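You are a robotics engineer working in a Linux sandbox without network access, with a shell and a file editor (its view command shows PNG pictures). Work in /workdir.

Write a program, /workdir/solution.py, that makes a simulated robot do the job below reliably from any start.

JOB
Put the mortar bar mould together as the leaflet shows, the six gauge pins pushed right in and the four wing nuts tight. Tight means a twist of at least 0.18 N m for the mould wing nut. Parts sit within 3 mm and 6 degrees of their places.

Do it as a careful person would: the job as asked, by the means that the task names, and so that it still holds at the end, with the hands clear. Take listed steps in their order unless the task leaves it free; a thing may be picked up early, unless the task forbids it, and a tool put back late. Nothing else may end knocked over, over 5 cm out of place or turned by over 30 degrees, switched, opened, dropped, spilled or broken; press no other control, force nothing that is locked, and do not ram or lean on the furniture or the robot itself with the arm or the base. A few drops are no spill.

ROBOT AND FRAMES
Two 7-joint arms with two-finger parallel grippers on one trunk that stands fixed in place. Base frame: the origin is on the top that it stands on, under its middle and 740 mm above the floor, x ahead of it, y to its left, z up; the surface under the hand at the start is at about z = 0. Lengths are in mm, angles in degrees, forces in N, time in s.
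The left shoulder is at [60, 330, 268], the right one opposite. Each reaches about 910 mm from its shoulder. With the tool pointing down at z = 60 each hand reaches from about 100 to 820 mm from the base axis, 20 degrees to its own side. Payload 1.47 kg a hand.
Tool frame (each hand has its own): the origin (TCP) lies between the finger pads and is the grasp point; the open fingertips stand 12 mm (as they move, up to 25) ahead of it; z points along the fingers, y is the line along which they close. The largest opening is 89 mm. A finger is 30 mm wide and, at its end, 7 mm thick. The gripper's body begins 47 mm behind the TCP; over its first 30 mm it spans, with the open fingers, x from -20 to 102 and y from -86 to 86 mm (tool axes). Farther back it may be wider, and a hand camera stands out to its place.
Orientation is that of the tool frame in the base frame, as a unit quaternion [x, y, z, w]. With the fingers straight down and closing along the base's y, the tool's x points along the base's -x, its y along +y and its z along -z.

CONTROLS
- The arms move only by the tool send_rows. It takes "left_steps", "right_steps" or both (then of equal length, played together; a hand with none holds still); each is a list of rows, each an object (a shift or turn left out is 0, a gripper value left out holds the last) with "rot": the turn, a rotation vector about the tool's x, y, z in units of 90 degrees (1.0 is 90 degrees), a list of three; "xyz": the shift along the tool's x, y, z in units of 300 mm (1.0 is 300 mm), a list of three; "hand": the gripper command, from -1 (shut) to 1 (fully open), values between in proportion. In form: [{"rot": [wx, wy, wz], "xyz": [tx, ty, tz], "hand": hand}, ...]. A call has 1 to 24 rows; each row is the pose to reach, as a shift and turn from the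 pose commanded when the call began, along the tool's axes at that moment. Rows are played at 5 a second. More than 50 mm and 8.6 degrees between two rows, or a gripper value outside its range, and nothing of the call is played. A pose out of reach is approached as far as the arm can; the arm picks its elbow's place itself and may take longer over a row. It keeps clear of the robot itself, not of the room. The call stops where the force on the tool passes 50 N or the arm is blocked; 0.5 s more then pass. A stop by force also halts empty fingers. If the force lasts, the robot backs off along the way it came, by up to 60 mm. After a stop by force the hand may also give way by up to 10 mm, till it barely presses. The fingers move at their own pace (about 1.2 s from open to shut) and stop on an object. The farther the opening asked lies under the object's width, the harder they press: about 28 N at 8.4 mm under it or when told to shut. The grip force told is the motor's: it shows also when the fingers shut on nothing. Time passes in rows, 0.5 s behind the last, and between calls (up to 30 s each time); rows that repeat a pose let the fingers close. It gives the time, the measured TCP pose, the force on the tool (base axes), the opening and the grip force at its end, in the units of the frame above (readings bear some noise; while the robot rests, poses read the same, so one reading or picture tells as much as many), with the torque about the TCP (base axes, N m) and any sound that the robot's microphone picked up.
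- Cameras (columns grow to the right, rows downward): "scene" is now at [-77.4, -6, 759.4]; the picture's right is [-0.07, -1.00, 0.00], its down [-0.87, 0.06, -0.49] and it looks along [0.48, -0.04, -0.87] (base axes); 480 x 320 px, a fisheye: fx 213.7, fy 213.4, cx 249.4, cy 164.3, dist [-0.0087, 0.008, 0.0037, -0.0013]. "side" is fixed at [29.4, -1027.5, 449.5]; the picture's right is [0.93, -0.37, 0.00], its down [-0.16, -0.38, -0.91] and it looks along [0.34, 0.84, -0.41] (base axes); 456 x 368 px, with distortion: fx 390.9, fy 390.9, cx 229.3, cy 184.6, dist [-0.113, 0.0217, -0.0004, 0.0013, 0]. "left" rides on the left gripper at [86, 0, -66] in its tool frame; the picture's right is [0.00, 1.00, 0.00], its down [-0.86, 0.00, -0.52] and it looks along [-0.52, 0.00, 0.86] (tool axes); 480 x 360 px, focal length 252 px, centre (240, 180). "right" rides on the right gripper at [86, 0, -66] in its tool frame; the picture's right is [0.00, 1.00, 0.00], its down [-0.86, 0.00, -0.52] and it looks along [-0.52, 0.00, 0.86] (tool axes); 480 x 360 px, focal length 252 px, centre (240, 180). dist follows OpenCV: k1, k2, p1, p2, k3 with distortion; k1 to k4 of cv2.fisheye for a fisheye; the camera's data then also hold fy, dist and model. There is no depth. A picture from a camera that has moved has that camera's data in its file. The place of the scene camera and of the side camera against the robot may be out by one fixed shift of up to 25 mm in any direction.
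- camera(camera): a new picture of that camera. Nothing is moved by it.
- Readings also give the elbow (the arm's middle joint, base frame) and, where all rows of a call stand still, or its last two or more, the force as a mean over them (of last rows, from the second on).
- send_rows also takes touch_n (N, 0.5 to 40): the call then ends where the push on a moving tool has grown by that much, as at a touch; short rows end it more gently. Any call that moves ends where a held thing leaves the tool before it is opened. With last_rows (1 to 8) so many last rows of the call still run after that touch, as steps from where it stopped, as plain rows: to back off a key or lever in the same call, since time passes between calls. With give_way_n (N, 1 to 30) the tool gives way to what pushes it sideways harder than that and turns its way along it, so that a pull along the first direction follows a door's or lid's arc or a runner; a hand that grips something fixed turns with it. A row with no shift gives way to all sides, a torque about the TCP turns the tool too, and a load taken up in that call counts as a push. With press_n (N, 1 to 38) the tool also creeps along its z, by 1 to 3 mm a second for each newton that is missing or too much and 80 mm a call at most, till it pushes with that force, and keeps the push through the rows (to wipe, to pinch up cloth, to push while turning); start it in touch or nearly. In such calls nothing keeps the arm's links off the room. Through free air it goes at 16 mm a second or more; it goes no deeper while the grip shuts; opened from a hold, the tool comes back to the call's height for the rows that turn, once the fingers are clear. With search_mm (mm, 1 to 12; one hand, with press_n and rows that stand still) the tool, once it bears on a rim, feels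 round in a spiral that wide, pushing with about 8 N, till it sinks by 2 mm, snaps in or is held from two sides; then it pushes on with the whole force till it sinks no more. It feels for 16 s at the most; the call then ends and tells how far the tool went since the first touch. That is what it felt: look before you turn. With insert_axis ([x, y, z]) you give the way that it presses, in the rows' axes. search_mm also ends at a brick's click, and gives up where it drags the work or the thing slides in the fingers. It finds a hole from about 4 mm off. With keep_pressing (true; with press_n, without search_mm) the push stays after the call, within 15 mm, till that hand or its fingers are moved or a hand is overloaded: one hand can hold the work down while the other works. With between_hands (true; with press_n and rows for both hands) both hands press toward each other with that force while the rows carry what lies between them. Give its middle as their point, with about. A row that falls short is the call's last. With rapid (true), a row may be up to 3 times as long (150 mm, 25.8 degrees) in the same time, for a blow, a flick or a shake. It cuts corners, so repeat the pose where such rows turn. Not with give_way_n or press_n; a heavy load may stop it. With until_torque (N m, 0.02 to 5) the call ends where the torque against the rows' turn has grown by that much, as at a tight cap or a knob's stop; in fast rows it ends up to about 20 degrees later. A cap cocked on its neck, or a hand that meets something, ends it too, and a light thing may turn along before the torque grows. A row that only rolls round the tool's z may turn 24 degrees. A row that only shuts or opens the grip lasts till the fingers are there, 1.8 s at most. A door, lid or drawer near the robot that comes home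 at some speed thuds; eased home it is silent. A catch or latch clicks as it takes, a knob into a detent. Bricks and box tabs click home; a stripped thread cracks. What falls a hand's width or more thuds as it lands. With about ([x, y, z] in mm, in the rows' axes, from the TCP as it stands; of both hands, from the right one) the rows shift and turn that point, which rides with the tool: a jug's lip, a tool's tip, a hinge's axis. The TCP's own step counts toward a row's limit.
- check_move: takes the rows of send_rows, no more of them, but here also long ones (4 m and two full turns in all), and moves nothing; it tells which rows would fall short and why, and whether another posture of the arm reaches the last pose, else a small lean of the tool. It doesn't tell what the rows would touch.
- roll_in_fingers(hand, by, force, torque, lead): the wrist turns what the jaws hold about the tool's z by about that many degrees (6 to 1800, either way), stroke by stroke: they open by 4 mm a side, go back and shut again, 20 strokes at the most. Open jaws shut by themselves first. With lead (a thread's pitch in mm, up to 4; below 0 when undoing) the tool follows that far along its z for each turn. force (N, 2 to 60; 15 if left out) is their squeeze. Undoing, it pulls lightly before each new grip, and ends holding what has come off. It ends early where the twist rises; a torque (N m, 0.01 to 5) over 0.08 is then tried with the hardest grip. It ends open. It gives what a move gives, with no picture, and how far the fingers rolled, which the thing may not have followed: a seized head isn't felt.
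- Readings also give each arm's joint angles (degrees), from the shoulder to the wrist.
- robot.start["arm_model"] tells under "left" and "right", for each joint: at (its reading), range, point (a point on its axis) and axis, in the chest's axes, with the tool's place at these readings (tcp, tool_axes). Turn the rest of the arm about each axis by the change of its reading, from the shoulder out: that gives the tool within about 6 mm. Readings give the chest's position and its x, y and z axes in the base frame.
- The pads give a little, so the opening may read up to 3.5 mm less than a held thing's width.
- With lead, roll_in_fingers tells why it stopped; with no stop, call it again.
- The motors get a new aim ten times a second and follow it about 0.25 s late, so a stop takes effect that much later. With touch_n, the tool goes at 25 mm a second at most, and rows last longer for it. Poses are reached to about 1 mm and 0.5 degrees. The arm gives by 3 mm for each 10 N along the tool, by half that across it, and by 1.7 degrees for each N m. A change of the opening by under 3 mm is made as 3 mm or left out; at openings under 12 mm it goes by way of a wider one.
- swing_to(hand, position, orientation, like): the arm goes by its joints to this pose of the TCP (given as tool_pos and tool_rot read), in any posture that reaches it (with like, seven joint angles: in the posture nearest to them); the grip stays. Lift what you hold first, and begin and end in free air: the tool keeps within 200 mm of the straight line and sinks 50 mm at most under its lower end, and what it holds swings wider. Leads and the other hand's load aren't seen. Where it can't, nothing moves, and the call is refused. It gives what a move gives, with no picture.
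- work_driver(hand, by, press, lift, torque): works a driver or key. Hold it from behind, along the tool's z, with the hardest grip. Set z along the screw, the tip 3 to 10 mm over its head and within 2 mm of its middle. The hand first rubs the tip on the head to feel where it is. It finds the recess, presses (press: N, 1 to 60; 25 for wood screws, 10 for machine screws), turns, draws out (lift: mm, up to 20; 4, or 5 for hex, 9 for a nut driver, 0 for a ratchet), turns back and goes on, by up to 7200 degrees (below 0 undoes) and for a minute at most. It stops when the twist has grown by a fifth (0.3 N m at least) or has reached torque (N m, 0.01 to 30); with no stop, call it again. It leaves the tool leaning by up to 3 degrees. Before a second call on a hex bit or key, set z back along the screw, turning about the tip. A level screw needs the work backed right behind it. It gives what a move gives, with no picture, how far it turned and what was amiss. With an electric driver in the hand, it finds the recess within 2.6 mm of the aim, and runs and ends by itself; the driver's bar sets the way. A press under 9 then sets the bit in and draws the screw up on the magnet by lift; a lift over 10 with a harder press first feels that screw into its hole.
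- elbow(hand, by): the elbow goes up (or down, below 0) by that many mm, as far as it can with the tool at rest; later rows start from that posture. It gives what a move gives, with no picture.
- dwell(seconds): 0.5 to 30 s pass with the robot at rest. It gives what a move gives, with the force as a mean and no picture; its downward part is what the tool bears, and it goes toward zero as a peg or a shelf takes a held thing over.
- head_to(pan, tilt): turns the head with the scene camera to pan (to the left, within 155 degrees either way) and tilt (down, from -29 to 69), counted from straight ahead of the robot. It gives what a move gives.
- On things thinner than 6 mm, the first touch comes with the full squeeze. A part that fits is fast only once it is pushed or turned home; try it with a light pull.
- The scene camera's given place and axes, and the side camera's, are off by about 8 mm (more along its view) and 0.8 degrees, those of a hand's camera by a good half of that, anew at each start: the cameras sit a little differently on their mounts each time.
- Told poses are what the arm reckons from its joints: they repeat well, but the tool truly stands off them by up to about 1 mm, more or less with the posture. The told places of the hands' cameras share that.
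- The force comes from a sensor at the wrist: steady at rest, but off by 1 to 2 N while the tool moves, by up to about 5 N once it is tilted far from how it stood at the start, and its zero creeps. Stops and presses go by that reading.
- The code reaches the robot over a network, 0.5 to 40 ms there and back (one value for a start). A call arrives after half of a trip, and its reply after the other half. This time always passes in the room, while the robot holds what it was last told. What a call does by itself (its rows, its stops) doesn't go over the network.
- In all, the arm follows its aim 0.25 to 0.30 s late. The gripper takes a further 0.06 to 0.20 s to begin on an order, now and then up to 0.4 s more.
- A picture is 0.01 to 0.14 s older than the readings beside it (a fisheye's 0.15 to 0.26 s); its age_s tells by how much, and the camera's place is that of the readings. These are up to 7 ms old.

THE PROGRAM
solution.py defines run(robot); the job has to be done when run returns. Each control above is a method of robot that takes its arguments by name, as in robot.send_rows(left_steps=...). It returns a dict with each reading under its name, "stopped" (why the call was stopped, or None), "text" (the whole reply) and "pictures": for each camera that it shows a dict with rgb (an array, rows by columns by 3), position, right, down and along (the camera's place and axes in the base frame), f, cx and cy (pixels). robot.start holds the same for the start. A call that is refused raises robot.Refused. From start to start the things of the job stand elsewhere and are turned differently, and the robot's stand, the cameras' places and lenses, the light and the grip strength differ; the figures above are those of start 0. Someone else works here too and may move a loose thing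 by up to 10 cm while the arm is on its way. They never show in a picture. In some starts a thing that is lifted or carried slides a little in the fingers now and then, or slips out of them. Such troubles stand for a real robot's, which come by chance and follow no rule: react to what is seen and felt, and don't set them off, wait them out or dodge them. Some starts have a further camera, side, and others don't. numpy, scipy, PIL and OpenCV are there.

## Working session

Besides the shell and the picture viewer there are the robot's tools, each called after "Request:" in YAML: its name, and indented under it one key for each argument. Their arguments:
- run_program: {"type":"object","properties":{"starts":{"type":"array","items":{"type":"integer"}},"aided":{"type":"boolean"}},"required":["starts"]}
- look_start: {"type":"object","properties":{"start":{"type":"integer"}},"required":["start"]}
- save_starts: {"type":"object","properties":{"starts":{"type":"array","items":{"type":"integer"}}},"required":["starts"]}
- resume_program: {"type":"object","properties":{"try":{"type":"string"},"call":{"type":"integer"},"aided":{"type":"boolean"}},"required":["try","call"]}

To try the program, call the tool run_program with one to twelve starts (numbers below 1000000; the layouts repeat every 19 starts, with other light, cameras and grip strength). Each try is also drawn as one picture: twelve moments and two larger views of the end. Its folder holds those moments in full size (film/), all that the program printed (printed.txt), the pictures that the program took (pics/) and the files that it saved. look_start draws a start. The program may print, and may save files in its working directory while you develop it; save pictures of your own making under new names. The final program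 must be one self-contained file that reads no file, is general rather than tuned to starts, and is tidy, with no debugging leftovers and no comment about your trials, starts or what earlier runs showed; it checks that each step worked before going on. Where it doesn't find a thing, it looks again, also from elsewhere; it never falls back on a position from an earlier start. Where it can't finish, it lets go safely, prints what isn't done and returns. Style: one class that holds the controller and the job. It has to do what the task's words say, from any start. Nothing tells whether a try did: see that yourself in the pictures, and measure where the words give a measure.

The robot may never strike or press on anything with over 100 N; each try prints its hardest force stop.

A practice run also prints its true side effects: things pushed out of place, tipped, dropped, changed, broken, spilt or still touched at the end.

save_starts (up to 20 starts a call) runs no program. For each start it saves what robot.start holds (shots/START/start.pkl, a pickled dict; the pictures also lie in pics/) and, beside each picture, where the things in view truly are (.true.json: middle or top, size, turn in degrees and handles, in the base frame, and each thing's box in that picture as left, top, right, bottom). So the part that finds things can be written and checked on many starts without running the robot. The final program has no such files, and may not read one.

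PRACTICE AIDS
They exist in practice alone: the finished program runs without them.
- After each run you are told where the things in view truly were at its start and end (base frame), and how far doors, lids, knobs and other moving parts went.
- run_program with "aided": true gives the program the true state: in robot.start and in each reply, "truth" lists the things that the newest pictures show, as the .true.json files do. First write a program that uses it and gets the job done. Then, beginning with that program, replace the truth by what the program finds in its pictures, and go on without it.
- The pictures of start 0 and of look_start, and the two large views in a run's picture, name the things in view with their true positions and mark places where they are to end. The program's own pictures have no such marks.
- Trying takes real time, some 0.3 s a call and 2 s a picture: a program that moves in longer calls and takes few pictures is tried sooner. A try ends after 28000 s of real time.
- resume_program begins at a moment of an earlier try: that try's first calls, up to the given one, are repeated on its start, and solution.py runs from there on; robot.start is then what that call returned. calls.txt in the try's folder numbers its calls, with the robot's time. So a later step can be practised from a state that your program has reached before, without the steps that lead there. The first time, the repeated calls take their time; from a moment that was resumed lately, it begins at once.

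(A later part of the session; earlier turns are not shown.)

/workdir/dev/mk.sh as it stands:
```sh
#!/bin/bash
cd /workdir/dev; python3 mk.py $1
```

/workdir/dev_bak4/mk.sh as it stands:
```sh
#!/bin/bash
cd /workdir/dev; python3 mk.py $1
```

```bash
cd /workdir/dev; cat rf.py; cat mk.py; ./mk.sh rf.py; cd ..; python3 -c "import solution; print('ok')"; wc -l solution.py; cp -r dev dev_bak5; cat dev/h_main.py
```

```text
def run(robot):
    spy=Spy(robot); j=Dev(spy); spy.job=j; j.work(); j.say('end')
import sys,glob,re,ast
parts=[open(f).read().strip('\n') for f in sorted(glob.glob('/workdir/dev/[a-i]_*.py'))]
text=parts[0]
for p in parts[1:]: text+=('\n\n' if p.startswith('    ') else '\n\n\n')+p
text=re.sub(r'\n{4,}','\n\n\n',text)
if sys.argv[1]=='final': text+='\n\n\ndef run(robot):\n    Assembler(robot).work()\n'
else: text+='\n\n\n'+open('/workdir/dev/z_dev.py').read()+open(sys.argv[1]).read()
ast.parse(text); open('/workdir/solution.py','w').write(text)
ok
2660 solution.py

# ---------------------------------------------------------------- the controller and the job

HANDS = ('left', 'right')
WIDE = 88.0
TRAVEL_FLOOR = 72.0
REST = np.array([90.0, 2, -84, 37, 0, 132, 0])


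class Assembler:
    """Runs the robot and does the job; a step that goes wrong raises RuntimeError, and is tried anew after a look."""

    def __init__(self, robot):
        self.robot, self.now, self.hand = robot, robot.start, HANDS[0]
        chest = frame(self.now['chest position'], np.array(self.now['chest axes']).T)
        self.arms = {hand: arm_from(robot.start['arm_model'][hand], chest) for hand in HANDS}
        self.offsets = {hand: np.eye(4) for hand in HANDS}
        self.skew = dict(self.offsets)
        self.aims = {hand: self.tool(hand) for hand in HANDS}
        self.mounts = {hand: np.eye(4) for hand in HANDS}
        self.set_backs = {hand: self.set_back(hand) for hand in HANDS}
        self.loads = {hand: None for hand in HANDS}
        self.tints = {hand: (0.3, 5.0) for hand in HANDS}
        self.failed = {hand: [] for hand in HANDS}
        self.base = self.home = self.leaflet = None
        self.base_lost, self.roomy, self.pulls, self.margin = False, set(), 0, 0.0
        self.loose, self.leads, self.vain, self.spills, self.barren, self.hunts = [], [], [], [], [], 0
        self.fitted = {kind: set() for kind in COUNT}
        self.plates, self.tight, self.inspected = list(PLACES['plate']), set(), set()
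        self.dice = np.random.default_rng(0)

    # ------------------------------------------------------------ readings and plain moves

    @property
    def aim(self):
        """The pose that the working hand was last told to take."""
        return self.aims[self.hand]

    @property
    def load(self):
        return self.loads[self.hand]

    def reading(self, name, hand=None):
        return np.array(self.now[f'{hand or self.hand}_{name}'], float)

    def tool(self, hand=None):
        """The measured pose, in the frame in which that hand's camera last told its place."""
        axes = Rotation.from_quat(self.reading('tool_rot', hand)).as_matrix()
        return self.skew[hand or self.hand] @ frame(self.reading('tool_pos', hand), axes)

    def play(self, poses, width=None, **options):
        """Send rows to the working hand; tells why they were stopped, if they were."""
        steps = [inv(self.aim) @ pose for pose in poses]
        rows = [{'xyz': (step[:3, 3] / 300).tolist(), 'rot': (rotvec(step) / 90).tolist()} for step in steps]
        if width is not None:
            rows[0]['hand'] = float(np.clip(width / 44.5 - 1, -1, 1))
        self.now = self.robot.send_rows(**{f'{self.hand}_steps': rows}, **options)
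        stopped = self.now['stopped'] or ('out of reach' if 'out of reach' in self.now['text'] else None)
        self.aims[self.hand] = self.tool() if stopped else poses[-1]
        if stopped == 'out of reach':
            self.failed[self.hand].append(self.reading('joint angles'))
        self.check_load()
        return stopped

    def is_holding(self):
        return self.reading('width') > 2 and self.reading('grip_force') > 4

    def check_load(self):
        if self.load and (not self.is_holding() or 'left the tool' in (self.now['stopped'] or '')):
            kind, self.loads[self.hand] = self.load.kind, None
            self.lose(self.tool())
            raise RuntimeError(f'the {kind} slipped out of the fingers')

    def lose(self, pose):
        """Note that a part has fallen from there."""
        self.leads.append(pose[:3, 3] * (1, 1, 0))
        self.spills, self.barren = self.leads[-1:], []

    def glide(self, goal, step=35.0, rest=0, **options):
        """Move in a straight line, by step mm a row, and stand for rest rows."""
        count = int(max(gap(self.aim, goal) / step, swing_angle(self.aim, goal) / 8)) + 1
        poses = [blend(self.aim, goal, (i + 1) / count) for i in range(count)] + [goal] * rest
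        for i in range(0, len(poses), 24):
            stopped = self.play(poses[i:i + 24], **options)
            if stopped:
                return stopped
        return None

    def jaws(self, width):
        if width == 0 or abs(width - self.reading('width')) > 3:
            self.play([self.aim], width)
        return float(self.reading('width'))

    def squeeze(self, width, least=0.0):
        """Shut the fingers in steps till they grip well: with little way left to go they can't flick a part off."""
        for width in np.arange(width, least - 3.9, -4):
            self.play([self.aim], width)
            if self.reading('grip_force') > 12:
                break
        return float(self.reading('width'))

    # ------------------------------------------------------------ obstacles

    def room(self):
        solids = grown(POLE, 4)
        if self.leaflet is not None:
            leaflet = prism_solid(LEAFLET_SIDE, -214, 214, turn(x=90))
            solids += [planes @ inv(self.leaflet) for planes in grown([leaflet], 4) + WALLS]
        return grown(solids + PEDESTALS, self.margin)

    def mould(self, without=None):
        """Solids for the base and what is on it, but for one (kind, place)."""
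        solids = [box_solid((-102, 102, -108, 108, 0, BASE_TOP), self.base)]
        for i, (x, y) in enumerate(STUDS):
            reach, top = (18, 74 if i in self.tight else 80) if i in self.fitted['nut'] else (3, STUD_TOP)
            if without != ('nut', i) and (without is None or without[0] != 'plate'):
                box = (x - reach, x + reach, y - reach, y + reach, MOULD_TOP * (reach > 3), top)
                solids.append(box_solid(box, self.base))
        for kind, box in [(kind, BOXES[kind]) for kind in HALF] + [('pin', box) for box in PIN_BOXES]:
            solids += [box_solid(box, self.base @ PLACES[kind][i]) for i in self.fitted[kind] if without != (kind, i)]
        return solids

    def clutter(self, without=None):
        return [box_solid(BOXES[part.kind], part.pose) for part in self.loose if part is not without]

    @staticmethod
    def bulk(width, load=None):
        spheres = hand_spheres(width)
        return spheres if load is None else np.vstack([spheres, load_spheres(load.kind, load.grip)])

    def arm_spheres(self, hand, joints=None):
        """The whole arm with its load, as it stands or at other joint angles."""
        arm, spheres = self.arms[hand], self.bulk(self.reading('width', hand), self.loads[hand])
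        joints = (self.reading('joint angles', hand) if joints is None else joints)[None]
        middles = np.vstack([link_spheres(arm, joints)[0], carry(tool_frames(arm, joints)[0], spheres[:, :3])])
        return np.column_stack([middles, np.concatenate([arm.radii, spheres[:, 3]])])

    def arm_room(self, hand, joints, spheres, solids, other):
        """How far the arm's links keep from the solids, and all of it from itself and from the other arm."""
        arm = self.arms[hand]
        links, tool = link_spheres(arm, joints), carry_all(tool_frames(arm, joints), spheres[:, :3])
        upper, stout = arm.link <= 2, spheres[:, 3] >= 5
        everything = np.concatenate([links, tool[:, stout]], axis=1)
        radii = np.concatenate([arm.radii, spheres[stout, 3]])
        return np.min([clearance(links[:, 2:], arm.radii[2:], solids + [BENCH_TOP]) - 8,
                       sphere_gap(tool, spheres[:, 3], links[:, upper], arm.radii[upper]) - 12,
                       sphere_gap(everything, radii, other[:, :3], other[:, 3]) - 38], axis=0)

    def setbacks(self, hand, joints):
        """How often a move to about these postures has failed."""
        near = (np.abs(joints - failed)[:, :6].max(axis=1) < 12 for failed in self.failed[hand])
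        return sum(near, np.zeros(len(joints)))

    # ------------------------------------------------------------ planning

    def stations(self, hand, chains, spheres, solids):
        """For chains of tool poses, each passed in straight lines: a cost, and the joints at its first pose."""
        chains = np.asarray(chains)
        if len(chains) > 200:
            parts = [self.stations(hand, chains[i:i + 200], spheres, solids) for i in range(0, len(chains), 200)]
            return tuple(np.concatenate(results) for results in zip(*parts))
        costs, starts = np.full(len(chains), np.inf), np.zeros((len(chains), 7))
        arm, room = self.arms[hand], self.room()
        other = self.arm_spheres(HANDS[hand == 'left'], REST)
        middles = carry_all(chains, spheres[:, :3])
        space = clearance(middles, spheres[:, 3], solids + room + [BEHIND]).min(axis=1)
        good = (space > 0.5) & ((middles[..., 2] - spheres[:, 3]).min(axis=(1, 2)) > -1)
        good &= clearance(middles[:, 0], spheres[:, 3], room) > 5
        good &= np.linalg.norm(carry_all(chains[:, -1], [(0, 0, -247)])[:, 0] - arm.points[0], axis=1) < 730
        good = np.flatnonzero(good)
        if len(good) == 0:
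            return costs, starts
        joints, real = postures(arm, chains[good, -1])
        owner, joints = np.repeat(good, real.shape[1])[real.ravel()], joints[real]
        cost = np.maximum(10 - space[owner], 0) / 8
        for i in reversed(range(chains.shape[1])):
            joints, real = solve(arm, chains[owner, i], joints, 1 if i == chains.shape[1] - 1 else 5)
            cost = cost + np.where(real, strain(arm, joints), np.inf) / chains.shape[1]
            owner, joints, cost = (a[np.isfinite(cost)] for a in (owner, joints, cost))
            if len(owner) == 0:
                return costs, starts
            left = self.arm_room(hand, joints, spheres, solids + room, other)
            cost = cost + np.where(left > 5, np.maximum(45 - left, 0) / 30, np.inf) / chains.shape[1]
            cost = cost + 3 * self.setbacks(hand, joints)
        for k in np.argsort(-cost):
            costs[owner[k]], starts[owner[k]] = cost[k], joints[k]
        return costs, starts

    def route(self, goal):
        """Postures from here to the goal, such that the joints can go evenly from each to the next."""
        arm, start = self.arms[self.hand], self.reading('joint angles')
        spheres = self.bulk(self.reading('width'), self.load)
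        solids = self.room() + grown([BENCH_TOP], TRAVEL_FLOOR)
        other = self.arm_spheres(HANDS[self.hand == 'left'])

        def space(joints):
            tool = clearance(carry_all(tool_frames(arm, joints), spheres[:, :3]), spheres[:, 3], solids + [BEHIND])
            return np.minimum(tool, self.arm_room(self.hand, joints, spheres, solids, other))

        def clear(a, b):
            shares = np.linspace(0, 1, int(np.abs((b - a) * (1, 1, 1, 1, 0.6, 0.6, 0.3)).max() / 2.5) + 3)
            joints = a + np.outer(shares, b - a)
            left = space(joints)
            away = np.abs(joints[:, None, :6] - (start[:6], goal[:6])).max(axis=2)
            shunned = self.setbacks(self.hand, joints[away.min(axis=1) > 25]).any()
            return not shunned and bool(np.all(left > np.minimum((ends - 3 + away).min(axis=1), 20)))

        ends = space(np.array([start, goal]))
        if clear(start, goal):
            return [goal]
        trees = [[[start]], [[goal]]]
        for attempt in range(8):
            vias = start + self.dice.uniform(-0.1, 1.1, (400, 7)) * (goal - start)
            vias[::4], vias[1::4] = start, goal
            vias[:, :6] += self.dice.normal(size=(400, 6)) * self.dice.uniform(3, 30 + 5 * attempt, (400, 1))
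            vias = vias[np.isfinite(strain(arm, vias))]
            vias = sorted(vias[space(vias) > 25], key=lambda v: np.linalg.norm(v - start) + np.linalg.norm(v - goal))
            for via in vias[::1 + attempt % 3][:60]:
                ways = []
                for tree in trees:
                    near = sorted(tree[1:], key=lambda way: np.linalg.norm(way[-1] - via))
                    ways.append(next((way for way in tree[:1] + near[:2] if clear(way[-1], via)), None))
                    if ways[-1] is not None:
                        tree.append(ways[-1] + [via])
                if ways[0] is not None and ways[1] is not None:
                    return ways[0][1:] + [via] + ways[1][::-1]
        raise RuntimeError('no free way for the arm')

    def travel(self, joints, pose=None):
        """Swing the working arm to a posture, in stretches over which the tool keeps near a straight line."""
        arm = self.arms[self.hand]
        pending, detours = self.route(joints), 0
        while pending:
            start, goal = self.reading('joint angles'), pending[0]
            path = tool_frames(arm, start + np.outer(np.linspace(0, 1, 15), goal - start))[:, :3, 3]
            bow = np.linalg.norm(path - np.linspace(path[0], path[-1], 15), axis=1).max()
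            if bow > 110 or path[:, 2].min() < min(path[0, 2], path[-1, 2]) - 30:
                pending.insert(0, (start + goal) / 2)
                continue
            target = tool_frames(arm, goal[None])[0] if pose is None or len(pending) > 1 else pose
            told = inv(self.offsets[self.hand]) @ target
            try:
                self.now = self.robot.swing_to(hand=self.hand, position=told[:3, 3].tolist(), like=goal.tolist(),
                                               orientation=Rotation.from_matrix(told[:3, :3]).as_quat().tolist())
            except self.robot.Refused as refusal:
                if np.abs(goal - start).max() > 20:
                    pending.insert(0, (start + goal) / 2)
                    continue
                self.failed[self.hand] += [goal, joints]
                raise RuntimeError(f'swing refused: {refusal}') from None
            self.skew[self.hand] = self.offsets[self.hand]
            self.aims[self.hand] = self.tool() if self.now['stopped'] else target
            self.check_load()
            if self.now['stopped']:
                self.failed[self.hand] += [self.reading('joint angles'), joints]
                raise RuntimeError(f'swing {self.now["stopped"]}')
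            pending.pop(0)
            if pending and np.abs(self.reading('joint angles') - goal).max() > 8:
                pending, detours = self.route(joints), detours + 1
                if detours > 5:
                    raise RuntimeError('the arm does not take the postures asked for')

    def park(self):
        joints = self.reading('joint angles')
        if np.abs(joints - REST)[:6].max() > 12:
            self.travel(np.append(REST[:6], np.clip(joints[6], -90, 90)))

    def use(self, hand):
        if hand != self.hand:
            self.park()
            self.hand = hand

    def effort(self, hand, joints):
        """A cost for getting that hand to these postures."""
        return np.abs(joints - self.reading('joint angles', hand)).max(axis=-1) / 300 + 0.5 * (hand != self.hand)

    # ------------------------------------------------------------ looking

    def set_back(self, hand):
        """The shift from where a hand camera is told to sit to its usual place on the gripper."""
        off = carry(inv(self.tool(hand) @ CAMERA_MOUNT), self.now['pictures'][hand]['position'])
        return shift(*-off * (np.linalg.norm(off) > 2.5))

    def look(self):
        """A picture from the working hand, with the robot masked out."""
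        picture = self.robot.camera(camera=self.hand)['pictures'][self.hand]
        view = make_view(picture, self.mounts[self.hand], self.offsets[self.hand], self.set_backs[self.hand])
        view.width = float(self.reading('width'))
        drift = view.tool @ inv(self.tool())
        self.skew[self.hand], self.aims[self.hand] = drift @ self.skew[self.hand], view.tool
        self.mask(view)
        return view

    def mask(self, view):
        view.free[:] = 1
        for box in finger_boxes(view.width):
            cover(view, carry(view.tool, box_corners(np.add(box, (-1, 1) * 3))))
        cover_spheres(view, self.arm_spheres(HANDS[self.hand == 'left']) + (0, 0, 0, 10))
        cover_spheres(view, self.arm_spheres(self.hand)[:6] + (0, 0, 0, 10))
        for corners in STAND:
            cover(view, corners)
        if self.load:
            cover(view, carry(view.tool @ self.load.grip, box_corners(np.add(BOXES[self.load.kind], (-0.8, 0.8) * 3))))

    def mask_bench(self, view):
        """Mark what the picture shows, and take the bench's colour.

        plain: the workplace but for the mould's own brass; floor: the bench or the base; open: the bench alone.
        """
        view.plain, view.tops = np.zeros_like(view.free), {z: np.zeros_like(view.free) for z in (BASE_TOP, MOULD_TOP)}
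        cover(view, np.vstack([lift(BENCH, z, self.leaflet) for z in (0, 30)]), view.plain, 1.0)
        cover(view, np.vstack([lift(LEAFLET_SIDE, z, self.leaflet @ turn(x=90)) for z in (-216, 216)]), view.plain)
        for kind, box in (('pin', (-21, 1, -10, 10, -10, 10)), ('nut', (-21, 21, -21, 21, 0, 30))):
            for i in self.fitted[kind]:
                cover(view, carry(self.base @ PLACES[kind][i], box_corners(box)), view.plain)
        view.plain *= view.free
        view.floor = view.plain.copy()
        for kind in HALF:
            for i in self.fitted[kind]:
                corners = carry(self.base @ PLACES[kind][i], box_corners(np.add(BOXES[kind], (-2, 2) * 3)))
                cover(view, corners, view.floor)
                cover(view, carry(self.base @ PLACES[kind][i], box_corners(BOXES[kind])[1::2]), view.tops[MOULD_TOP], 1)
        cover(view, lift(rect(-100, 100, -106, 106), BASE_TOP + 8, self.base), view.tops[BASE_TOP], 1.0)
        view.open = view.floor.copy()
        cover(view, carry(self.base, box_corners((-103, 103, -109, 109, 0, BASE_TOP))), view.open)
        if view.open.sum() > 2000:
            self.tints[self.hand] = [float(np.median(channel[view.open > 0.5])) for channel in (view.warm, view.light)]
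        view.bench_warm, view.bench_light = self.tints[self.hand]

    def viewpoints(self, hand, targets, distances, pitches, yaws=range(0, 360, 30)):
        """Tool poses that have a target in the upper middle of the picture, with their costs and joints."""
        poses = np.array([shift(*target) @ turn(z=yaw) @ DOWN @ turn(y=pitch - 22) @ shift(z=-distance)
                          @ turn(y=22) @ shift(*-CAMERA_MOUNT[:3, 3]) for target, distance, pitch, yaw
                          in itertools.product(targets, distances, pitches, yaws)])
        spheres = self.bulk(WIDE, self.loads[hand])
        costs, joints = self.stations(hand, poses[:, None], spheres, grown([BENCH_TOP], TRAVEL_FLOOR + 15))
        return poses, costs, joints

    def look_at(self, target, distances, pitches, liking=lambda pose: 0.0, hands=HANDS, width=WIDE):
        options = []
        for hand in [self.hand] if self.load else hands:
            poses, costs, joints = self.viewpoints(hand, [target], distances, pitches)
            costs = costs + 2 * self.effort(hand, joints) + [liking(pose) for pose in poses]
            k = costs.argmin()
            options.append(Bag(hand=hand, pose=poses[k], joints=joints[k], cost=costs[k]))
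        best = min(options, key=lambda option: option.cost)
        if not np.isfinite(best.cost):
            raise RuntimeError('no place to look from')
        self.use(best.hand)
        if self.load is None:
            self.jaws(width)
        self.travel(best.joints, best.pose)
        self.play([self.aim])
        return self.look()

    def head_view(self, pan, tilt):
        self.now = self.robot.head_to(pan=float(pan), tilt=float(tilt))
        self.now = self.robot.dwell(seconds=0.5)
        view = make_view(self.robot.camera(camera='scene')['pictures']['scene'])
        for hand in HANDS:
            cover_spheres(view, self.arm_spheres(hand) + (0, 0, 0, 10))
        return view

    def get_bearings(self):
        """With both arms raised, find the base and the leaflet with the head camera."""
        for hand in HANDS:
            self.hand = hand
            self.travel(np.where((1, 0, 1, 0, 0, 0, 1), self.reading('joint angles'), REST))
            self.park()
        for pan in (0, 45, -45, 90, -90):
            first = self.head_view(pan, 60)
            base = spot_base(first)
            if base is None:
                continue
            second = self.head_view(np.degrees(np.arctan2(base[1, 3], base[0, 3] + 77)), 52)
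            leaflet = spot_leaflet([first, second], base)
            if leaflet.match > 0.35:
                self.base, self.leaflet = base, leaflet.pose
                return
        raise RuntimeError('the base and the leaflet are not to be seen')

    def calibrate(self):
        """From the fingers and three views of the bare base: how the camera sits, and how high the arm truly is."""
        views = []
        for width in (WIDE, 50, 16):
            turns = [heading(view.tool) for view in views]
            views.append(self.look_at(self.base[:3, 3], (290, 340), (12, 28), lambda pose: sum(
                4 * max(0.0, 1 - abs(wrap(heading(pose) - other)) / 110) for other in turns), [self.hand], width))
        rough = guess_camera(views)
        fingers = [finger_shape(view.width) for view in views]

        def own(mount):
            return [(view, body, inv(CAMERA_MOUNT @ mount), [], True) for view, body in zip(views, fingers)]

        rough = rough @ nudge(fit(lambda x: own(rough @ nudge(x)), (3, 3, 3, 0.5, 0.5, 0.5), (4, 3, 2, 1.5)).x)
        for view in views:
            view.camera = view.told @ rough
            self.mask(view)
        fits = [found for found in map(self.find_base, views) if found]
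        if not fits:
            raise RuntimeError('the hand camera does not find the base')
        base = max(fits, key=lambda found: found.evidence).pose

        def layout(x):
            mount = rough @ nudge(x[:6])
            return own(mount) + [(view, SHAPES['base'], inv(view.told @ mount) @ base @ flat(*x[6:]), [], False)
                                 for view in views]

        result = fit(layout, (2, 2, 2, 0.6, 0.6, 0.6, 4, 4, 2, 2), (7, 5, 3, 2, 1.5, 1.5))
        if result.score < 0.55:
            raise RuntimeError('the hand camera could not be calibrated')
        base = base @ flat(*result.x[6:])
        self.mounts[self.hand], self.offsets[self.hand] = rough @ nudge(result.x[:6]), shift(z=-base[2, 3])
        self.base = self.home = self.offsets[self.hand] @ base

    def find_base(self, view):
        """Find the bare base anywhere in a picture that shows most of it."""
        rough = spot_base(view, self.base[:3, 3])
        if rough is None:
            return None
        fits = []
        for quarter in range(4):
            pose = rough @ turn(z=90 * quarter)
            if abs(wrap(heading(pose) - heading(self.base))) <= 90:
                fits.append(fit_level(view, SHAPES['base'], pose, pose[:3, 3], [], (10, 10, 5, 0.5),
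                                      (9, 6, 4, 3, 2, 1.5)))
        best = max(fits, key=lambda found: found.score)
        return best if best.score > 0.5 else None

    def read_leaflet(self):
        """Pin the leaflet down with the hand camera: parts may lie close to its foot."""
        ahead = self.leaflet[:3, 0]
        view = self.look_at(carry(self.leaflet, (30, 0, 50)), (340, 400), (30, 45),
                            lambda pose: 3 * (1 - unit(pose[:2, 0]) @ ahead[:2]))
        rough = settle_leaflet([view], self.leaflet)
        sheet = fit_level(view, LEAFLET_SHEET, rough.pose, rough.pose[:3, 3], [], (8, 8, 3, 0.5), (8, 5, 3, 2))
        if rough.match > 0.3:
            self.leaflet = sheet.pose if sheet.score > 0.4 else rough.pose

    def take_stock(self, view, around=None):
        """Bring the list of loose parts up to date with a picture."""
        self.mask_bench(view)
        blockers = self.mould()
        bars = find_bars(view, blockers, around)
        blockers = blockers + [box_solid(BOXES[bar.kind], bar.pose) for bar in bars]
        fallen = ('pin' if self.vacant('pin') else 'nut') if self.spills else None
        brass = find_brass(view, blockers, around, fallen)
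        for part in filter(self.on_bench, bars + brass):
            part.spot = middle(part.kind, part.pose)
            if part.odd and any(np.linalg.norm(spot - part.spot) < 20 for spot in self.barren):
                continue
            part.misses = sum(np.linalg.norm((tried[:3, 3] - part.spot)[:2]) < 30 for tried in self.vain)
            part.trust = part.merit * part.whole * min(1.0, 300 / np.linalg.norm(part.spot - view.camera[:3, 3])) ** 0.5
            rivals = [old for old in self.loose if overlap(old, part)]
            if all(part.trust > 0.9 * old.trust for old in rivals) and part.trust > 0.35:
                self.loose = [old for old in self.loose if all(old is not rival for rival in rivals)] + [part]

    def look_down(self, spot):
        """Take stock from steeply above a spot, from where the mould hides the least of it."""
        ring, solids = spot + lift(ngon(14, 12), 2), grown(self.mould()[1:], 2)

        def liking(pose):
            eye = (pose @ CAMERA_MOUNT)[:3, 3]
            slant = np.linalg.norm((eye - spot)[:2]) / 50
            return self.dice.uniform(0, 1) + slant + 8 * np.mean(hidden(ring, eye, solids))

        view = self.look_at(spot, (220, 270), (0, 11, 22, 33, 44), liking)
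        self.sight_mould(view, needed=False)
        self.sight_studs(view)
        self.take_stock(view, spot)
        return view

    def on_bench(self, part, margin=0.0):
        spot = carry(inv(self.leaflet), middle(part.kind, part.pose))[:2]
        return bool(np.all((spot > BENCH[0] + margin) & (spot < BENCH[2] - margin)))

    def missing(self, kind):
        """How many parts of a kind are unaccounted for."""
        return COUNT[kind] - len(self.fitted[kind]) - sum(part.kind == kind for part in self.loose)

    def search(self, enough, limit=14):
        """Look over the bench, each time where the least has been seen, till enough() parts are known."""
        leads, self.leads = self.leads, []
        if self.spills and leads and not enough():
            self.look_down(leads[-1])
        if enough():
            return
        cells = carry(self.leaflet, plane_grid((-590, 190), (-620, 630), 20.0, 6).reshape(-1, 3))
        under = np.all(np.abs(carry(inv(self.base), cells)[:, :2]) < 110, axis=1)
        behind = np.all(np.abs(carry(inv(self.leaflet), cells)[:, :2] - (100, 0)) < (100, 210), axis=1)
        cells[under] += BASE_TOP * UP
        interest = sum(np.exp(-0.5 * (np.linalg.norm((cells - spot)[:, :2], axis=1) / reach) ** 2) / reach ** 2
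                       for spot, reach in [(self.base[:3, 3], 330)] + [(lead, 90) for lead in leads + self.spills])
        interest *= ~behind * np.where(under, 3 * len(self.spills), 1)
        grid = plane_grid((-520, 100), (-525, 530), 150.0).reshape(-1, 3)
        targets = np.vstack([carry(self.leaflet, grid + (*self.dice.uniform(-40, 40, 2), 0)), self.base[:3, 3]])
        options = []
        for hand in HANDS:
            poses, costs, joints = self.viewpoints(hand, targets, (340,), (18, 36), range(0, 360, 60))
            for i in np.flatnonzero(costs < 3):
                options.append(Bag(hand=hand, pose=poses[i], cost=costs[i], joints=joints[i],
                                   sight=self.sight(poses[i] @ CAMERA_MOUNT, cells)))
        for _ in range(limit):
            if enough() or not options:
                return
            best = max(options, key=lambda o: interest @ o.sight / (4 + o.cost + 2 * self.effort(o.hand, o.joints)))
            options = [option for option in options if option is not best]
            try:
                self.use(best.hand)
                self.jaws(WIDE)
                self.travel(best.joints, best.pose)
            except RuntimeError:
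                continue
            view = self.look()
            self.take_stock(view)
            interest = interest * np.where(best.sight & (read(view, view.plain, cells)[0] > 0.5), 0.2, 1.0)

    def sight(self, camera, points):
        """Which points a hand camera would show well."""
        x, y, z = carry(inv(camera), points).T
        good = (np.abs(x) < 0.8 * z) & (y > -0.55 * z) & (y < 0.25 * z)
        good &= np.linalg.norm(points[:, :2] - camera[:2, 3], axis=1) < 0.9 * camera[2, 3]
        good[good] = ~hidden(points[good], camera[:3, 3], grown(self.room(), 7) + self.mould(), margin=3)
        return good
```

Request:
run_program:
  starts: [69,70,71,72,73,74,75,76,77,78]

```text
start 69: the program ran to its end; ended at 977 s after 587 calls; force stops 0; side effects: none; picture: runs/049_start69/film.png
truly, at the start (base frame, mm): mould base middle [322.0, 200.0, 33.0], turned 117.0 degrees; end plate middle [343.0, 422.0, 20.0], turned -138.0 degrees; gauge pin middle [535.0, 326.0, 7.0], turned 48.0 degrees; gauge pin middle [601.0, 430.0, 7.0], turned 127.0 degrees; gauge pin middle [643.0, 341.0, 7.0], turned 126.0 degrees; mould wall middle [494.0, 454.0, 20.0], turned -98.0 degrees; mould wall middle [510.0, 248.0, 20.0], turned 127.0 degrees; end plate middle [180.0, 51.0, 20.0], turned 44.0 degrees; mould wall middle [-61.0, 171.0, 20.0], turned 162.0 degrees; mould wall middle [82.0, -130.0, 20.0], turned 131.0 degrees; mould wing nut middle [526.0, 154.0, 11.0], turned -128.0 degrees; mould wing nut middle [728.0, 197.0, 6.0], turned -157.0 degrees; mould wing nut middle [388.0, 34.0, 6.0], turned -127.0 degrees; mould wing nut middle [333.0, -27.0, 6.0], turned -71.0 degrees; mould leaflet middle [522.0, -70.0, 133.0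], turned -137.0 degrees
truly, at the end (base frame, mm): mould base middle [313.0, 174.0, 33.0], turned 130.0 degrees; end plate middle [351.0, 131.0, 32.0], turned 139.0 degrees; gauge pin middle [535.0, 326.0, 7.0], turned 48.0 degrees; gauge pin middle [601.0, 430.0, 7.0], turned 127.0 degrees; gauge pin middle [643.0, 341.0, 7.0], turned 126.0 degrees; mould wall middle [494.0, 454.0, 20.0], turned -98.0 degrees; mould wall middle [510.0, 248.0, 20.0], turned 127.0 degrees; end plate middle [258.0, 240.0, 32.0], turned -50.0 degrees; gauge pin middle [105.0, 54.0, 7.0], turned 119.0 degrees; gauge pin middle [159.0, -94.0, 7.0], turned 50.0 degrees; gauge pin middle [217.0, -71.0, 7.0], turned 100.0 degrees; mould wall middle [-61.0, 171.0, 20.0], turned 162.0 degrees; mould wall middle [82.0, -130.0, 20.0], turned 131.0 degrees; mould wing nut middle [526.0, 154.0, 11.0], turned -128.0 degrees; mould wing nut middle [728.0, 197.0, 6.0], turned -157.0 degrees; mould wing nut middle [388.0, 34.0, 6.0], turned -127.0 degrees
Giving up: advance did not succeed
Not done: 1 x plate not fitted, 4 x wall not fitted, 6 x pin not fitted, 4 x nut not fitted, pins not checked, 4 x nut not tight

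start 70: the program ran to its end; ended at 1823 s after 1016 calls; force stops 0; side effects: none; picture: runs/049_start70/film.png
truly, at the start (base frame, mm): mould base middle [341.0, 1.0, 33.0], turned -95.0 degrees; end plate middle [236.0, 302.0, 20.0], turned 10.0 degrees; gauge pin middle [298.0, 283.0, 7.0], turned 128.0 degrees; gauge pin middle [409.0, 224.0, 7.0], turned -112.0 degrees; gauge pin middle [457.0, 263.0, 7.0], turned 111.0 degrees; mould wall middle [347.0, 400.0, 20.0], turned 51.0 degrees; mould wall middle [114.0, 175.0, 20.0], turned 76.0 degrees; end plate middle [385.0, -164.0, 20.0], turned 102.0 degrees; gauge pin middle [228.0, -199.0, 7.0], turned 170.0 degrees; gauge pin middle [382.0, -276.0, 7.0], turned 119.0 degrees; gauge pin middle [483.0, -299.0, 7.0], turned 124.0 degrees; mould wall middle [469.0, -390.0, 20.0], turned -157.0 degrees; mould wall middle [93.0, -146.0, 20.0], turned 151.0 degrees; mould wing nut middle [508.0, 182.0, 6.0], turned -41.0 degrees; mould wing nut middle [541.0, 311.0, 6.0], turned -150.0 degrees; mould wing nut middle [488.0, -73.0, 11.0], turned -104.0 degrees
truly, at the end (base frame, mm): mould base middle [341.0, 1.0, 33.0], turned -95.0 degrees; end plate middle [348.0, 87.0, 32.0], turned -95.0 degrees; gauge pin middle [382.0, -91.0, 32.0], turned 84.0 degrees; gauge pin middle [398.0, 85.0, 32.0], turned -95.0 degrees; gauge pin middle [332.0, -86.0, 32.0], turned 85.0 degrees; mould wall middle [365.0, -1.0, 32.0], turned -95.0 degrees; mould wall middle [415.0, -6.0, 32.0], turned -95.0 degrees; end plate middle [332.0, -84.0, 32.0], turned 85.0 degrees; gauge pin middle [282.0, -82.0, 32.0], turned 84.0 degrees; gauge pin middle [299.0, 94.0, 32.0], turned -96.0 degrees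; gauge pin middle [348.0, 89.0, 32.0], turned -95.0 degrees; mould wall middle [266.0, 8.0, 32.0], turned -95.0 degrees; mould wall middle [316.0, 4.0, 32.0], turned 85.0 degrees; mould wing nut middle [439.0, 79.0, 63.0], turned 85.0 degrees; mould wing nut middle [242.0, -76.0, 63.0], turned -87.0 degrees; mould wing nut middle [424.0, -93.0, 63.0], turned -137.0 degrees
The mould is assembled and its nuts are tight.

start 71: the program ran to its end; ended at 1623 s after 928 calls; force stops 0; side effects: none; picture: runs/049_start71/film.png
truly, at the start (base frame, mm): mould base middle [337.0, -19.0, 33.0], turned -180.0 degrees; end plate middle [215.0, 230.0, 20.0], turned -112.0 degrees; gauge pin middle [293.0, 146.0, 7.0], turned -61.0 degrees; gauge pin middle [473.0, 194.0, 7.0], turned -53.0 degrees; gauge pin middle [592.0, 210.0, 7.0], turned 38.0 degrees; mould wall middle [541.0, 319.0, 20.0], turned -5.0 degrees; mould wall middle [176.0, 131.0, 20.0], turned -168.0 degrees; end plate middle [316.0, -232.0, 20.0], turned 90.0 degrees; gauge pin middle [293.0, -456.0, 7.0], turned 102.0 degrees; gauge pin middle [425.0, -404.0, 7.0], turned -36.0 degrees; gauge pin middle [443.0, -449.0, 7.0], turned 9.0 degrees; mould wall middle [333.0, -297.0, 20.0], turned -23.0 degrees; mould wall middle [188.0, -381.0, 20.0], turned 118.0 degrees; mould wing nut middle [511.0, -93.0, 6.0], turned -1.0 degrees; mould wing nut middle [475.0, 96.0, 6.0], turned -55.0 degrees; mould wing nut middle [513.0, -32.0, 6.0], turned -152.0 degrees
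truly, at the end (base frame, mm): mould base middle [337.0, -19.0, 33.0], turned -180.0 degrees; end plate middle [422.0, -18.0, 32.0], turned -180.0 degrees; gauge pin middle [249.0, -19.0, 32.0], turned 0.0 degrees; gauge pin middle [249.0, 31.0, 32.0], turned 0.0 degrees; gauge pin middle [249.0, -69.0, 32.0], turned 0.0 degrees; mould wall middle [337.0, 6.0, 32.0], turned 0.0 degrees; mould wall middle [337.0, 56.0, 32.0], turned -180.0 degrees; end plate middle [251.0, -19.0, 32.0], turned 0.0 degrees; gauge pin middle [425.0, -18.0, 32.0], turned 180.0 degrees; gauge pin middle [425.0, -68.0, 32.0], turned 179.0 degrees; gauge pin middle [425.0, 32.0, 32.0], turned -178.0 degrees; mould wall middle [337.0, -94.0, 32.0], turned 0.0 degrees; mould wall middle [337.0, -44.0, 32.0], turned 0.0 degrees; mould wing nut middle [423.0, 73.0, 63.0], turned -87.0 degrees; mould wing nut middle [251.0, -110.0, 63.0], turned -102.0 degrees; mould wing nut middle [423.0, -109.0, 63.0], turned -133.0 degrees
The mould is assembled and its nuts are tight.

start 72: the program ran to its end; ended at 1512 s after 847 calls; force stops 0; side effects: none; picture: runs/049_start72/film.png
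truly, at the start (base frame, mm): mould base middle [396.0, -195.0, 33.0], turned -46.0 degrees; end plate middle [184.0, -105.0, 20.0], turned -112.0 degrees; gauge pin middle [258.0, 209.0, 7.0], turned -29.0 degrees; gauge pin middle [310.0, -36.0, 7.0], turned -64.0 degrees; gauge pin middle [263.0, 16.0, 7.0], turned -45.0 degrees; mould wall middle [44.0, -170.0, 20.0], turned 170.0 degrees; mould wall middle [58.0, 59.0, 20.0], turned -47.0 degrees; end plate middle [573.0, -278.0, 20.0], turned 139.0 degrees; gauge pin middle [509.0, -418.0, 7.0], turned 49.0 degrees; gauge pin middle [620.0, -379.0, 7.0], turned 98.0 degrees; gauge pin middle [702.0, -318.0, 7.0], turned 39.0 degrees; mould wall middle [336.0, -479.0, 20.0], turned -51.0 degrees; mould wall middle [620.0, -470.0, 20.0], turned -143.0 degrees; mould wing nut middle [316.0, 52.0, 6.0], turned 154.0 degrees; mould wing nut middle [287.0, 145.0, 6.0], turned 49.0 degrees; mould wing nut middle [543.0, -101.0, 11.0], turned -64.0 degrees
truly, at the end (base frame, mm): mould base middle [396.0, -195.0, 33.0], turned -46.0 degrees; end plate middle [337.0, -134.0, 32.0], turned -46.0 degrees; gauge pin middle [422.0, -293.0, 32.0], turned 134.0 degrees; gauge pin middle [335.0, -132.0, 32.0], turned -46.0 degrees; gauge pin middle [371.0, -97.0, 32.0], turned -46.0 degrees; mould wall middle [343.0, -248.0, 32.0], turned 134.0 degrees; mould wall middle [414.0, -178.0, 32.0], turned 134.0 degrees; end plate middle [456.0, -257.0, 32.0], turned 134.0 degrees; gauge pin middle [458.0, -259.0, 32.0], turned 134.0 degrees; gauge pin middle [494.0, -224.0, 32.0], turned 135.0 degrees; gauge pin middle [299.0, -167.0, 32.0], turned -46.0 degrees; mould wall middle [378.0, -213.0, 32.0], turned -46.0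 degrees; mould wall middle [450.0, -143.0, 32.0], turned -46.0 degrees; mould wing nut middle [401.0, -70.0, 63.0], turned -10.0 degrees; mould wing nut middle [392.0, -320.0, 63.0], turned -104.0 degrees; mould wing nut middle [522.0, -193.0, 63.0], turned -95.0 degrees
The mould is assembled and its nuts are tight.

start 73: the program ran to its end; ended at 1540 s after 861 calls; force stops 0; side effects: none; picture: runs/049_start73/film.png
truly, at the start (base frame, mm): mould base middle [379.0, -128.0, 33.0], turned 127.0 degrees; end plate middle [134.0, 104.0, 20.0], turned -136.0 degrees; gauge pin middle [290.0, 168.0, 7.0], turned -12.0 degrees; gauge pin middle [269.0, -8.0, 7.0], turned -74.0 degrees; gauge pin middle [261.0, 116.0, 7.0], turned -47.0 degrees; mould wall middle [169.0, -198.0, 20.0], turned 146.0 degrees; mould wall middle [77.0, 71.0, 20.0], turned 134.0 degrees; end plate middle [467.0, -314.0, 20.0], turned -13.0 degrees; gauge pin middle [576.0, -345.0, 7.0], turned -75.0 degrees; gauge pin middle [572.0, -408.0, 7.0], turned 135.0 degrees; gauge pin middle [676.0, -257.0, 7.0], turned 29.0 degrees; mould wall middle [469.0, -515.0, 20.0], turned -50.0 degrees; mould wall middle [680.0, -423.0, 20.0], turned -122.0 degrees; mould wing nut middle [320.0, 53.0, 11.0], turned -14.0 degrees; mould wing nut middle [403.0, 62.0, 11.0], turned -30.0 degrees; mould wing nut middle [578.0, -91.0, 6.0], turned -73.0 degrees
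truly, at the end (base frame, mm): mould base middle [379.0, -128.0, 33.0], turned 127.0 degrees; end plate middle [328.0, -60.0, 32.0], turned -53.0 degrees; gauge pin middle [365.0, -27.0, 32.0], turned -52.0 degrees; gauge pin middle [393.0, -228.0, 32.0], turned 128.0 degrees; gauge pin middle [326.0, -58.0, 32.0], turned -54.0 degrees; mould wall middle [320.0, -173.0, 32.0], turned 127.0 degrees; mould wall middle [399.0, -113.0, 32.0], turned 127.0 degrees; end plate middle [431.0, -196.0, 32.0], turned 127.0 degrees; gauge pin middle [286.0, -88.0, 32.0], turned -52.0 degrees; gauge pin middle [473.0, -168.0, 32.0], turned 127.0 degrees; gauge pin middle [433.0, -198.0, 32.0], turned 128.0 degrees; mould wall middle [360.0, -143.0, 32.0], turned -53.0 degrees; mould wall middle [439.0, -82.0, 32.0], turned -53.0 degrees; mould wing nut middle [400.0, -4.0, 63.0], turned -45.0 degrees; mould wing nut middle [504.0, -141.0, 63.0], turned -177.0 degrees; mould wing nut middle [255.0, -115.0, 63.0], turned -43.0 degrees
The mould is assembled and its nuts are tight.

start 74: the program ran to its end; ended at 1572 s after 865 calls; force stops 0; side effects: none; picture: runs/049_start74/film.png
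truly, at the start (base frame, mm): mould base middle [338.0, -88.0, 33.0], turned 3.0 degrees; end plate middle [487.0, 334.0, 20.0], turned -165.0 degrees; gauge pin middle [406.0, 281.0, 7.0], turned -170.0 degrees; gauge pin middle [453.0, 183.0, 7.0], turned 154.0 degrees; gauge pin middle [599.0, 208.0, 7.0], turned -58.0 degrees; mould wall middle [296.0, 356.0, 20.0], turned -83.0 degrees; mould wall middle [168.0, 123.0, 20.0], turned -40.0 degrees; end plate middle [151.0, -124.0, 20.0], turned -157.0 degrees; gauge pin middle [367.0, -303.0, 7.0], turned 85.0 degrees; gauge pin middle [422.0, -348.0, 7.0], turned -100.0 degrees; gauge pin middle [516.0, -333.0, 7.0], turned -71.0 degrees; mould wall middle [214.0, -402.0, 20.0], turned -178.0 degrees; mould wall middle [416.0, -440.0, 20.0], turned -154.0 degrees; mould wing nut middle [363.0, 148.0, 6.0], turned -14.0 degrees; mould wing nut middle [475.0, 124.0, 6.0], turned 96.0 degrees; mould wing nut middle [408.0, -235.0, 11.0], turned -81.0 degrees
truly, at the end (base frame, mm): mould base middle [338.0, -88.0, 33.0], turned 3.0 degrees; end plate middle [423.0, -83.0, 32.0], turned -177.0 degrees; gauge pin middle [253.0, -142.0, 32.0], turned 2.0 degrees; gauge pin middle [423.0, -32.0, 32.0], turned -176.0 degrees; gauge pin middle [247.0, -43.0, 32.0], turned 3.0 degrees; mould wall middle [334.0, -12.0, 32.0], turned 3.0 degrees; mould wall middle [342.0, -162.0, 32.0], turned -177.0 degrees; end plate middle [253.0, -92.0, 32.0], turned 3.0 degrees; gauge pin middle [249.0, -92.0, 32.0], turned 3.0 degrees; gauge pin middle [429.0, -132.0, 32.0], turned -176.0 degrees; gauge pin middle [426.0, -83.0, 32.0], turned -177.0 degrees; mould wall middle [337.0, -62.0, 32.0], turned 3.0 degrees; mould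 wall middle [339.0, -112.0, 32.0], turned -177.0 degrees; mould wing nut middle [247.0, -2.0, 63.0], turned 80.0 degrees; mould wing nut middle [257.0, -183.0, 63.0], turned 10.0 degrees; mould wing nut middle [429.0, -174.0, 63.0], turned -110.0 degrees
The mould is assembled and its nuts are tight.

start 75: the program ran to its end; ended at 2579 s after 1323 calls; force stops 0; side effects: none; picture: runs/049_start75/film.png
truly, at the start (base frame, mm): mould base middle [313.0, 29.0, 33.0], turned 98.0 degrees; end plate middle [368.0, 177.0, 20.0], turned -87.0 degrees; gauge pin middle [416.0, 335.0, 7.0], turned -168.0 degrees; gauge pin middle [415.0, 237.0, 7.0], turned -104.0 degrees; gauge pin middle [484.0, 341.0, 7.0], turned -61.0 degrees; mould wall middle [200.0, 278.0, 20.0], turned 42.0 degrees; mould wall middle [341.0, 304.0, 20.0], turned 81.0 degrees; end plate middle [380.0, -187.0, 20.0], turned 92.0 degrees; gauge pin middle [322.0, -273.0, 7.0], turned 168.0 degrees; gauge pin middle [380.0, -296.0, 7.0], turned 121.0 degrees; gauge pin middle [365.0, -134.0, 7.0], turned 80.0 degrees; mould wall middle [290.0, -449.0, 20.0], turned -50.0 degrees; mould wall middle [238.0, -244.0, 20.0], turned -82.0 degrees; mould wing nut middle [516.0, -14.0, 6.0], turned 93.0 degrees; mould wing nut middle [489.0, 276.0, 6.0], turned 144.0 degrees; mould wing nut middle [468.0, -107.0, 6.0], turned -174.0 degrees
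truly, at the end (base frame, mm): mould base middle [313.0, 28.0, 33.0], turned 98.0 degrees; end plate middle [301.0, 113.0, 32.0], turned -82.0 degrees; gauge pin middle [324.0, -59.0, 32.0], turned 97.0 degrees; gauge pin middle [300.0, 116.0, 32.0], turned -81.0 degrees; gauge pin middle [275.0, -65.0, 32.0], turned 98.0 degrees; mould wall middle [238.0, 18.0, 32.0], turned 98.0 degrees; mould wall middle [288.0, 25.0, 32.0], turned 98.0 degrees; end plate middle [324.0, -56.0, 32.0], turned 98.0 degrees; gauge pin middle [351.0, 122.0, 32.0], turned -83.0 degrees; gauge pin middle [251.0, 109.0, 32.0], turned -82.0 degrees; gauge pin middle [374.0, -52.0, 32.0], turned 97.0 degrees; mould wall middle [387.0, 38.0, 32.0], turned 98.0 degrees; mould wall middle [337.0, 32.0, 32.0], turned -82.0 degrees; mould wing nut middle [211.0, 102.0, 63.0], turned -26.0 degrees; mould wing nut middle [234.0, -69.0, 63.0], turned 44.0 degrees; mould wing nut middle [414.0, -45.0, 63.0], turned 73.0 degrees
The mould is assembled and its nuts are tight.

start 76: the program ran to its end; ended at 855 s after 516 calls; force stops 0; side effects: none; picture: runs/049_start76/film.png
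truly, at the start (base frame, mm): mould base middle [313.0, -81.0, 33.0], turned 82.0 degrees; end plate middle [260.0, 227.0, 20.0], turned -12.0 degrees; gauge pin middle [326.0, 273.0, 7.0], turned -171.0 degrees; gauge pin middle [471.0, 72.0, 7.0], turned -44.0 degrees; gauge pin middle [408.0, 101.0, 7.0], turned -147.0 degrees; mould wall middle [123.0, 64.0, 20.0], turned 114.0 degrees; mould wall middle [579.0, 220.0, 20.0], turned 80.0 degrees; end plate middle [135.0, -508.0, 20.0], turned 166.0 degrees; gauge pin middle [295.0, -392.0, 7.0], turned 110.0 degrees; gauge pin middle [484.0, -285.0, 7.0], turned -114.0 degrees; gauge pin middle [476.0, -349.0, 7.0], turned 177.0 degrees; mould wall middle [325.0, -512.0, 20.0], turned 71.0 degrees; mould wall middle [258.0, -277.0, 20.0], turned -16.0 degrees; mould wing nut middle [478.0, -64.0, 6.0], turned -139.0 degrees; mould wing nut middle [421.0, 162.0, 11.0], turned -93.0 degrees; mould wing nut middle [489.0, -218.0, 6.0], turned 91.0 degrees
truly, at the end (base frame, mm): mould base middle [313.0, -81.0, 33.0], turned 82.0 degrees; end plate middle [326.0, 4.0, 32.0], turned -98.0 degrees; gauge pin middle [326.0, 273.0, 7.0], turned -171.0 degrees; gauge pin middle [471.0, 72.0, 7.0], turned -44.0 degrees; gauge pin middle [408.0, 101.0, 7.0], turned -147.0 degrees; mould wall middle [123.0, 64.0, 20.0], turned 114.0 degrees; mould wall middle [579.0, 220.0, 20.0], turned 80.0 degrees; end plate middle [275.0, -134.0, 32.0], turned 82.0 degrees; gauge pin middle [295.0, -392.0, 7.0], turned 110.0 degrees; gauge pin middle [484.0, -285.0, 7.0], turned -114.0 degrees; gauge pin middle [476.0, -349.0, 7.0], turned 177.0 degrees; mould wall middle [325.0, -512.0, 20.0], turned 71.0 degrees; mould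 wall middle [258.0, -277.0, 20.0], turned -16.0 degrees; mould wing nut middle [478.0, -64.0, 6.0], turned -139.0 degrees; mould wing nut middle [421.0, 162.0, 11.0], turned -93.0 degrees; mould wing nut middle [489.0, -218.0, 6.0], turned 91.0 degrees
Giving up: advance did not succeed
Not done: 1 x plate not fitted, 4 x wall not fitted, 6 x pin not fitted, 4 x nut not fitted, pins not checked, 4 x nut not tight

start 77: the program ran to its end; ended at 1758 s after 967 calls; force stops 0; side effects: none; picture: runs/049_start77/film.png
truly, at the start (base frame, mm): mould base middle [453.0, 46.0, 33.0], turned 90.0 degrees; end plate middle [205.0, -205.0, 20.0], turned 92.0 degrees; gauge pin middle [285.0, -18.0, 7.0], turned -19.0 degrees; gauge pin middle [153.0, 52.0, 7.0], turned -8.0 degrees; gauge pin middle [246.0, 176.0, 7.0], turned 80.0 degrees; mould wall middle [206.0, -142.0, 20.0], turned 176.0 degrees; mould wall middle [93.0, 41.0, 20.0], turned 97.0 degrees; end plate middle [463.0, -189.0, 20.0], turned -92.0 degrees; gauge pin middle [642.0, -38.0, 7.0], turned 155.0 degrees; gauge pin middle [754.0, 103.0, 7.0], turned -179.0 degrees; gauge pin middle [599.0, 118.0, 7.0], turned 42.0 degrees; mould wall middle [753.0, -198.0, 20.0], turned -163.0 degrees; mould wall middle [868.0, -57.0, 20.0], turned 175.0 degrees; mould wing nut middle [324.0, 187.0, 6.0], turned -179.0 degrees; mould wing nut middle [251.0, 119.0, 6.0], turned 132.0 degrees; mould wing nut middle [672.0, 131.0, 11.0], turned -37.0 degrees
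truly, at the end (base frame, mm): mould base middle [453.0, 46.0, 33.0], turned 90.0 degrees; end plate middle [452.0, -39.0, 32.0], turned 90.0 degrees; gauge pin middle [453.0, -42.0, 32.0], turned 90.0 degrees; gauge pin middle [403.0, -42.0, 32.0], turned 90.0 degrees; gauge pin middle [503.0, 134.0, 32.0], turned -90.0 degrees; mould wall middle [528.0, 46.0, 32.0], turned -90.0 degrees; mould wall middle [428.0, 46.0, 32.0], turned 90.0 degrees; end plate middle [453.0, 132.0, 32.0], turned -90.0 degrees; gauge pin middle [502.0, -42.0, 32.0], turned 90.0 degrees; gauge pin middle [453.0, 135.0, 32.0], turned -90.0 degrees; gauge pin middle [403.0, 135.0, 32.0], turned -90.0 degrees; mould wall middle [478.0, 46.0, 32.0], turned -90.0 degrees; mould wall middle [378.0, 46.0, 32.0], turned -90.0 degrees; mould wing nut middle [544.0, 132.0, 63.0], turned 32.0 degrees; mould wing nut middle [362.0, -39.0, 63.0], turned 3.0 degrees; mould wing nut middle [544.0, -40.0, 63.0], turned -101.0 degrees
The mould is assembled and its nuts are tight.

start 78: the program ran to its end; ended at 1693 s after 934 calls; force stops 0; side effects: none; picture: runs/049_start78/film.png
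truly, at the start (base frame, mm): mould base middle [301.0, -62.0, 33.0], turned 13.0 degrees; end plate middle [238.0, 269.0, 20.0], turned 28.0 degrees; gauge pin middle [325.0, 137.0, 7.0], turned 84.0 degrees; gauge pin middle [343.0, 232.0, 7.0], turned -110.0 degrees; gauge pin middle [466.0, 204.0, 7.0], turned -107.0 degrees; mould wall middle [88.0, 93.0, 20.0], turned 81.0 degrees; mould wall middle [585.0, 200.0, 20.0], turned -19.0 degrees; end plate middle [282.0, -258.0, 20.0], turned 94.0 degrees; gauge pin middle [164.0, -430.0, 7.0], turned -69.0 degrees; gauge pin middle [417.0, -258.0, 7.0], turned 64.0 degrees; gauge pin middle [433.0, -342.0, 7.0], turned 74.0 degrees; mould wall middle [119.0, -156.0, 20.0], turned 86.0 degrees; mould wall middle [532.0, -460.0, 20.0], turned 1.0 degrees; mould wing nut middle [461.0, -92.0, 11.0], turned -114.0 degrees; mould wing nut middle [480.0, 87.0, 6.0], turned 160.0 degrees; mould wing nut middle [467.0, -200.0, 6.0], turned 1.0 degrees
truly, at the end (base frame, mm): mould base middle [301.0, -62.0, 33.0], turned 13.0 degrees; end plate middle [384.0, -43.0, 32.0], turned -167.0 degrees; gauge pin middle [215.0, -81.0, 32.0], turned 13.0 degrees; gauge pin middle [376.0, 6.0, 32.0], turned -168.0 degrees; gauge pin middle [387.0, -43.0, 32.0], turned -167.0 degrees; mould wall middle [284.0, 11.0, 32.0], turned 13.0 degrees; mould wall middle [295.0, -37.0, 32.0], turned 12.0 degrees; end plate middle [217.0, -80.0, 32.0], turned 13.0 degrees; gauge pin middle [204.0, -32.0, 32.0], turned 12.0 degrees; gauge pin middle [225.0, -129.0, 32.0], turned 12.0 degrees; gauge pin middle [398.0, -91.0, 32.0], turned -166.0 degrees; mould wall middle [306.0, -86.0, 32.0], turned 13.0 degrees; mould wall middle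 [317.0, -135.0, 32.0], turned 13.0 degrees; mould wing nut middle [405.0, -132.0, 63.0], turned -146.0 degrees; mould wing nut middle [197.0, 8.0, 63.0], turned -96.0 degrees; mould wing nut middle [365.0, 45.0, 63.0], turned -138.0 degrees
The mould is assembled and its nuts are tight.
```

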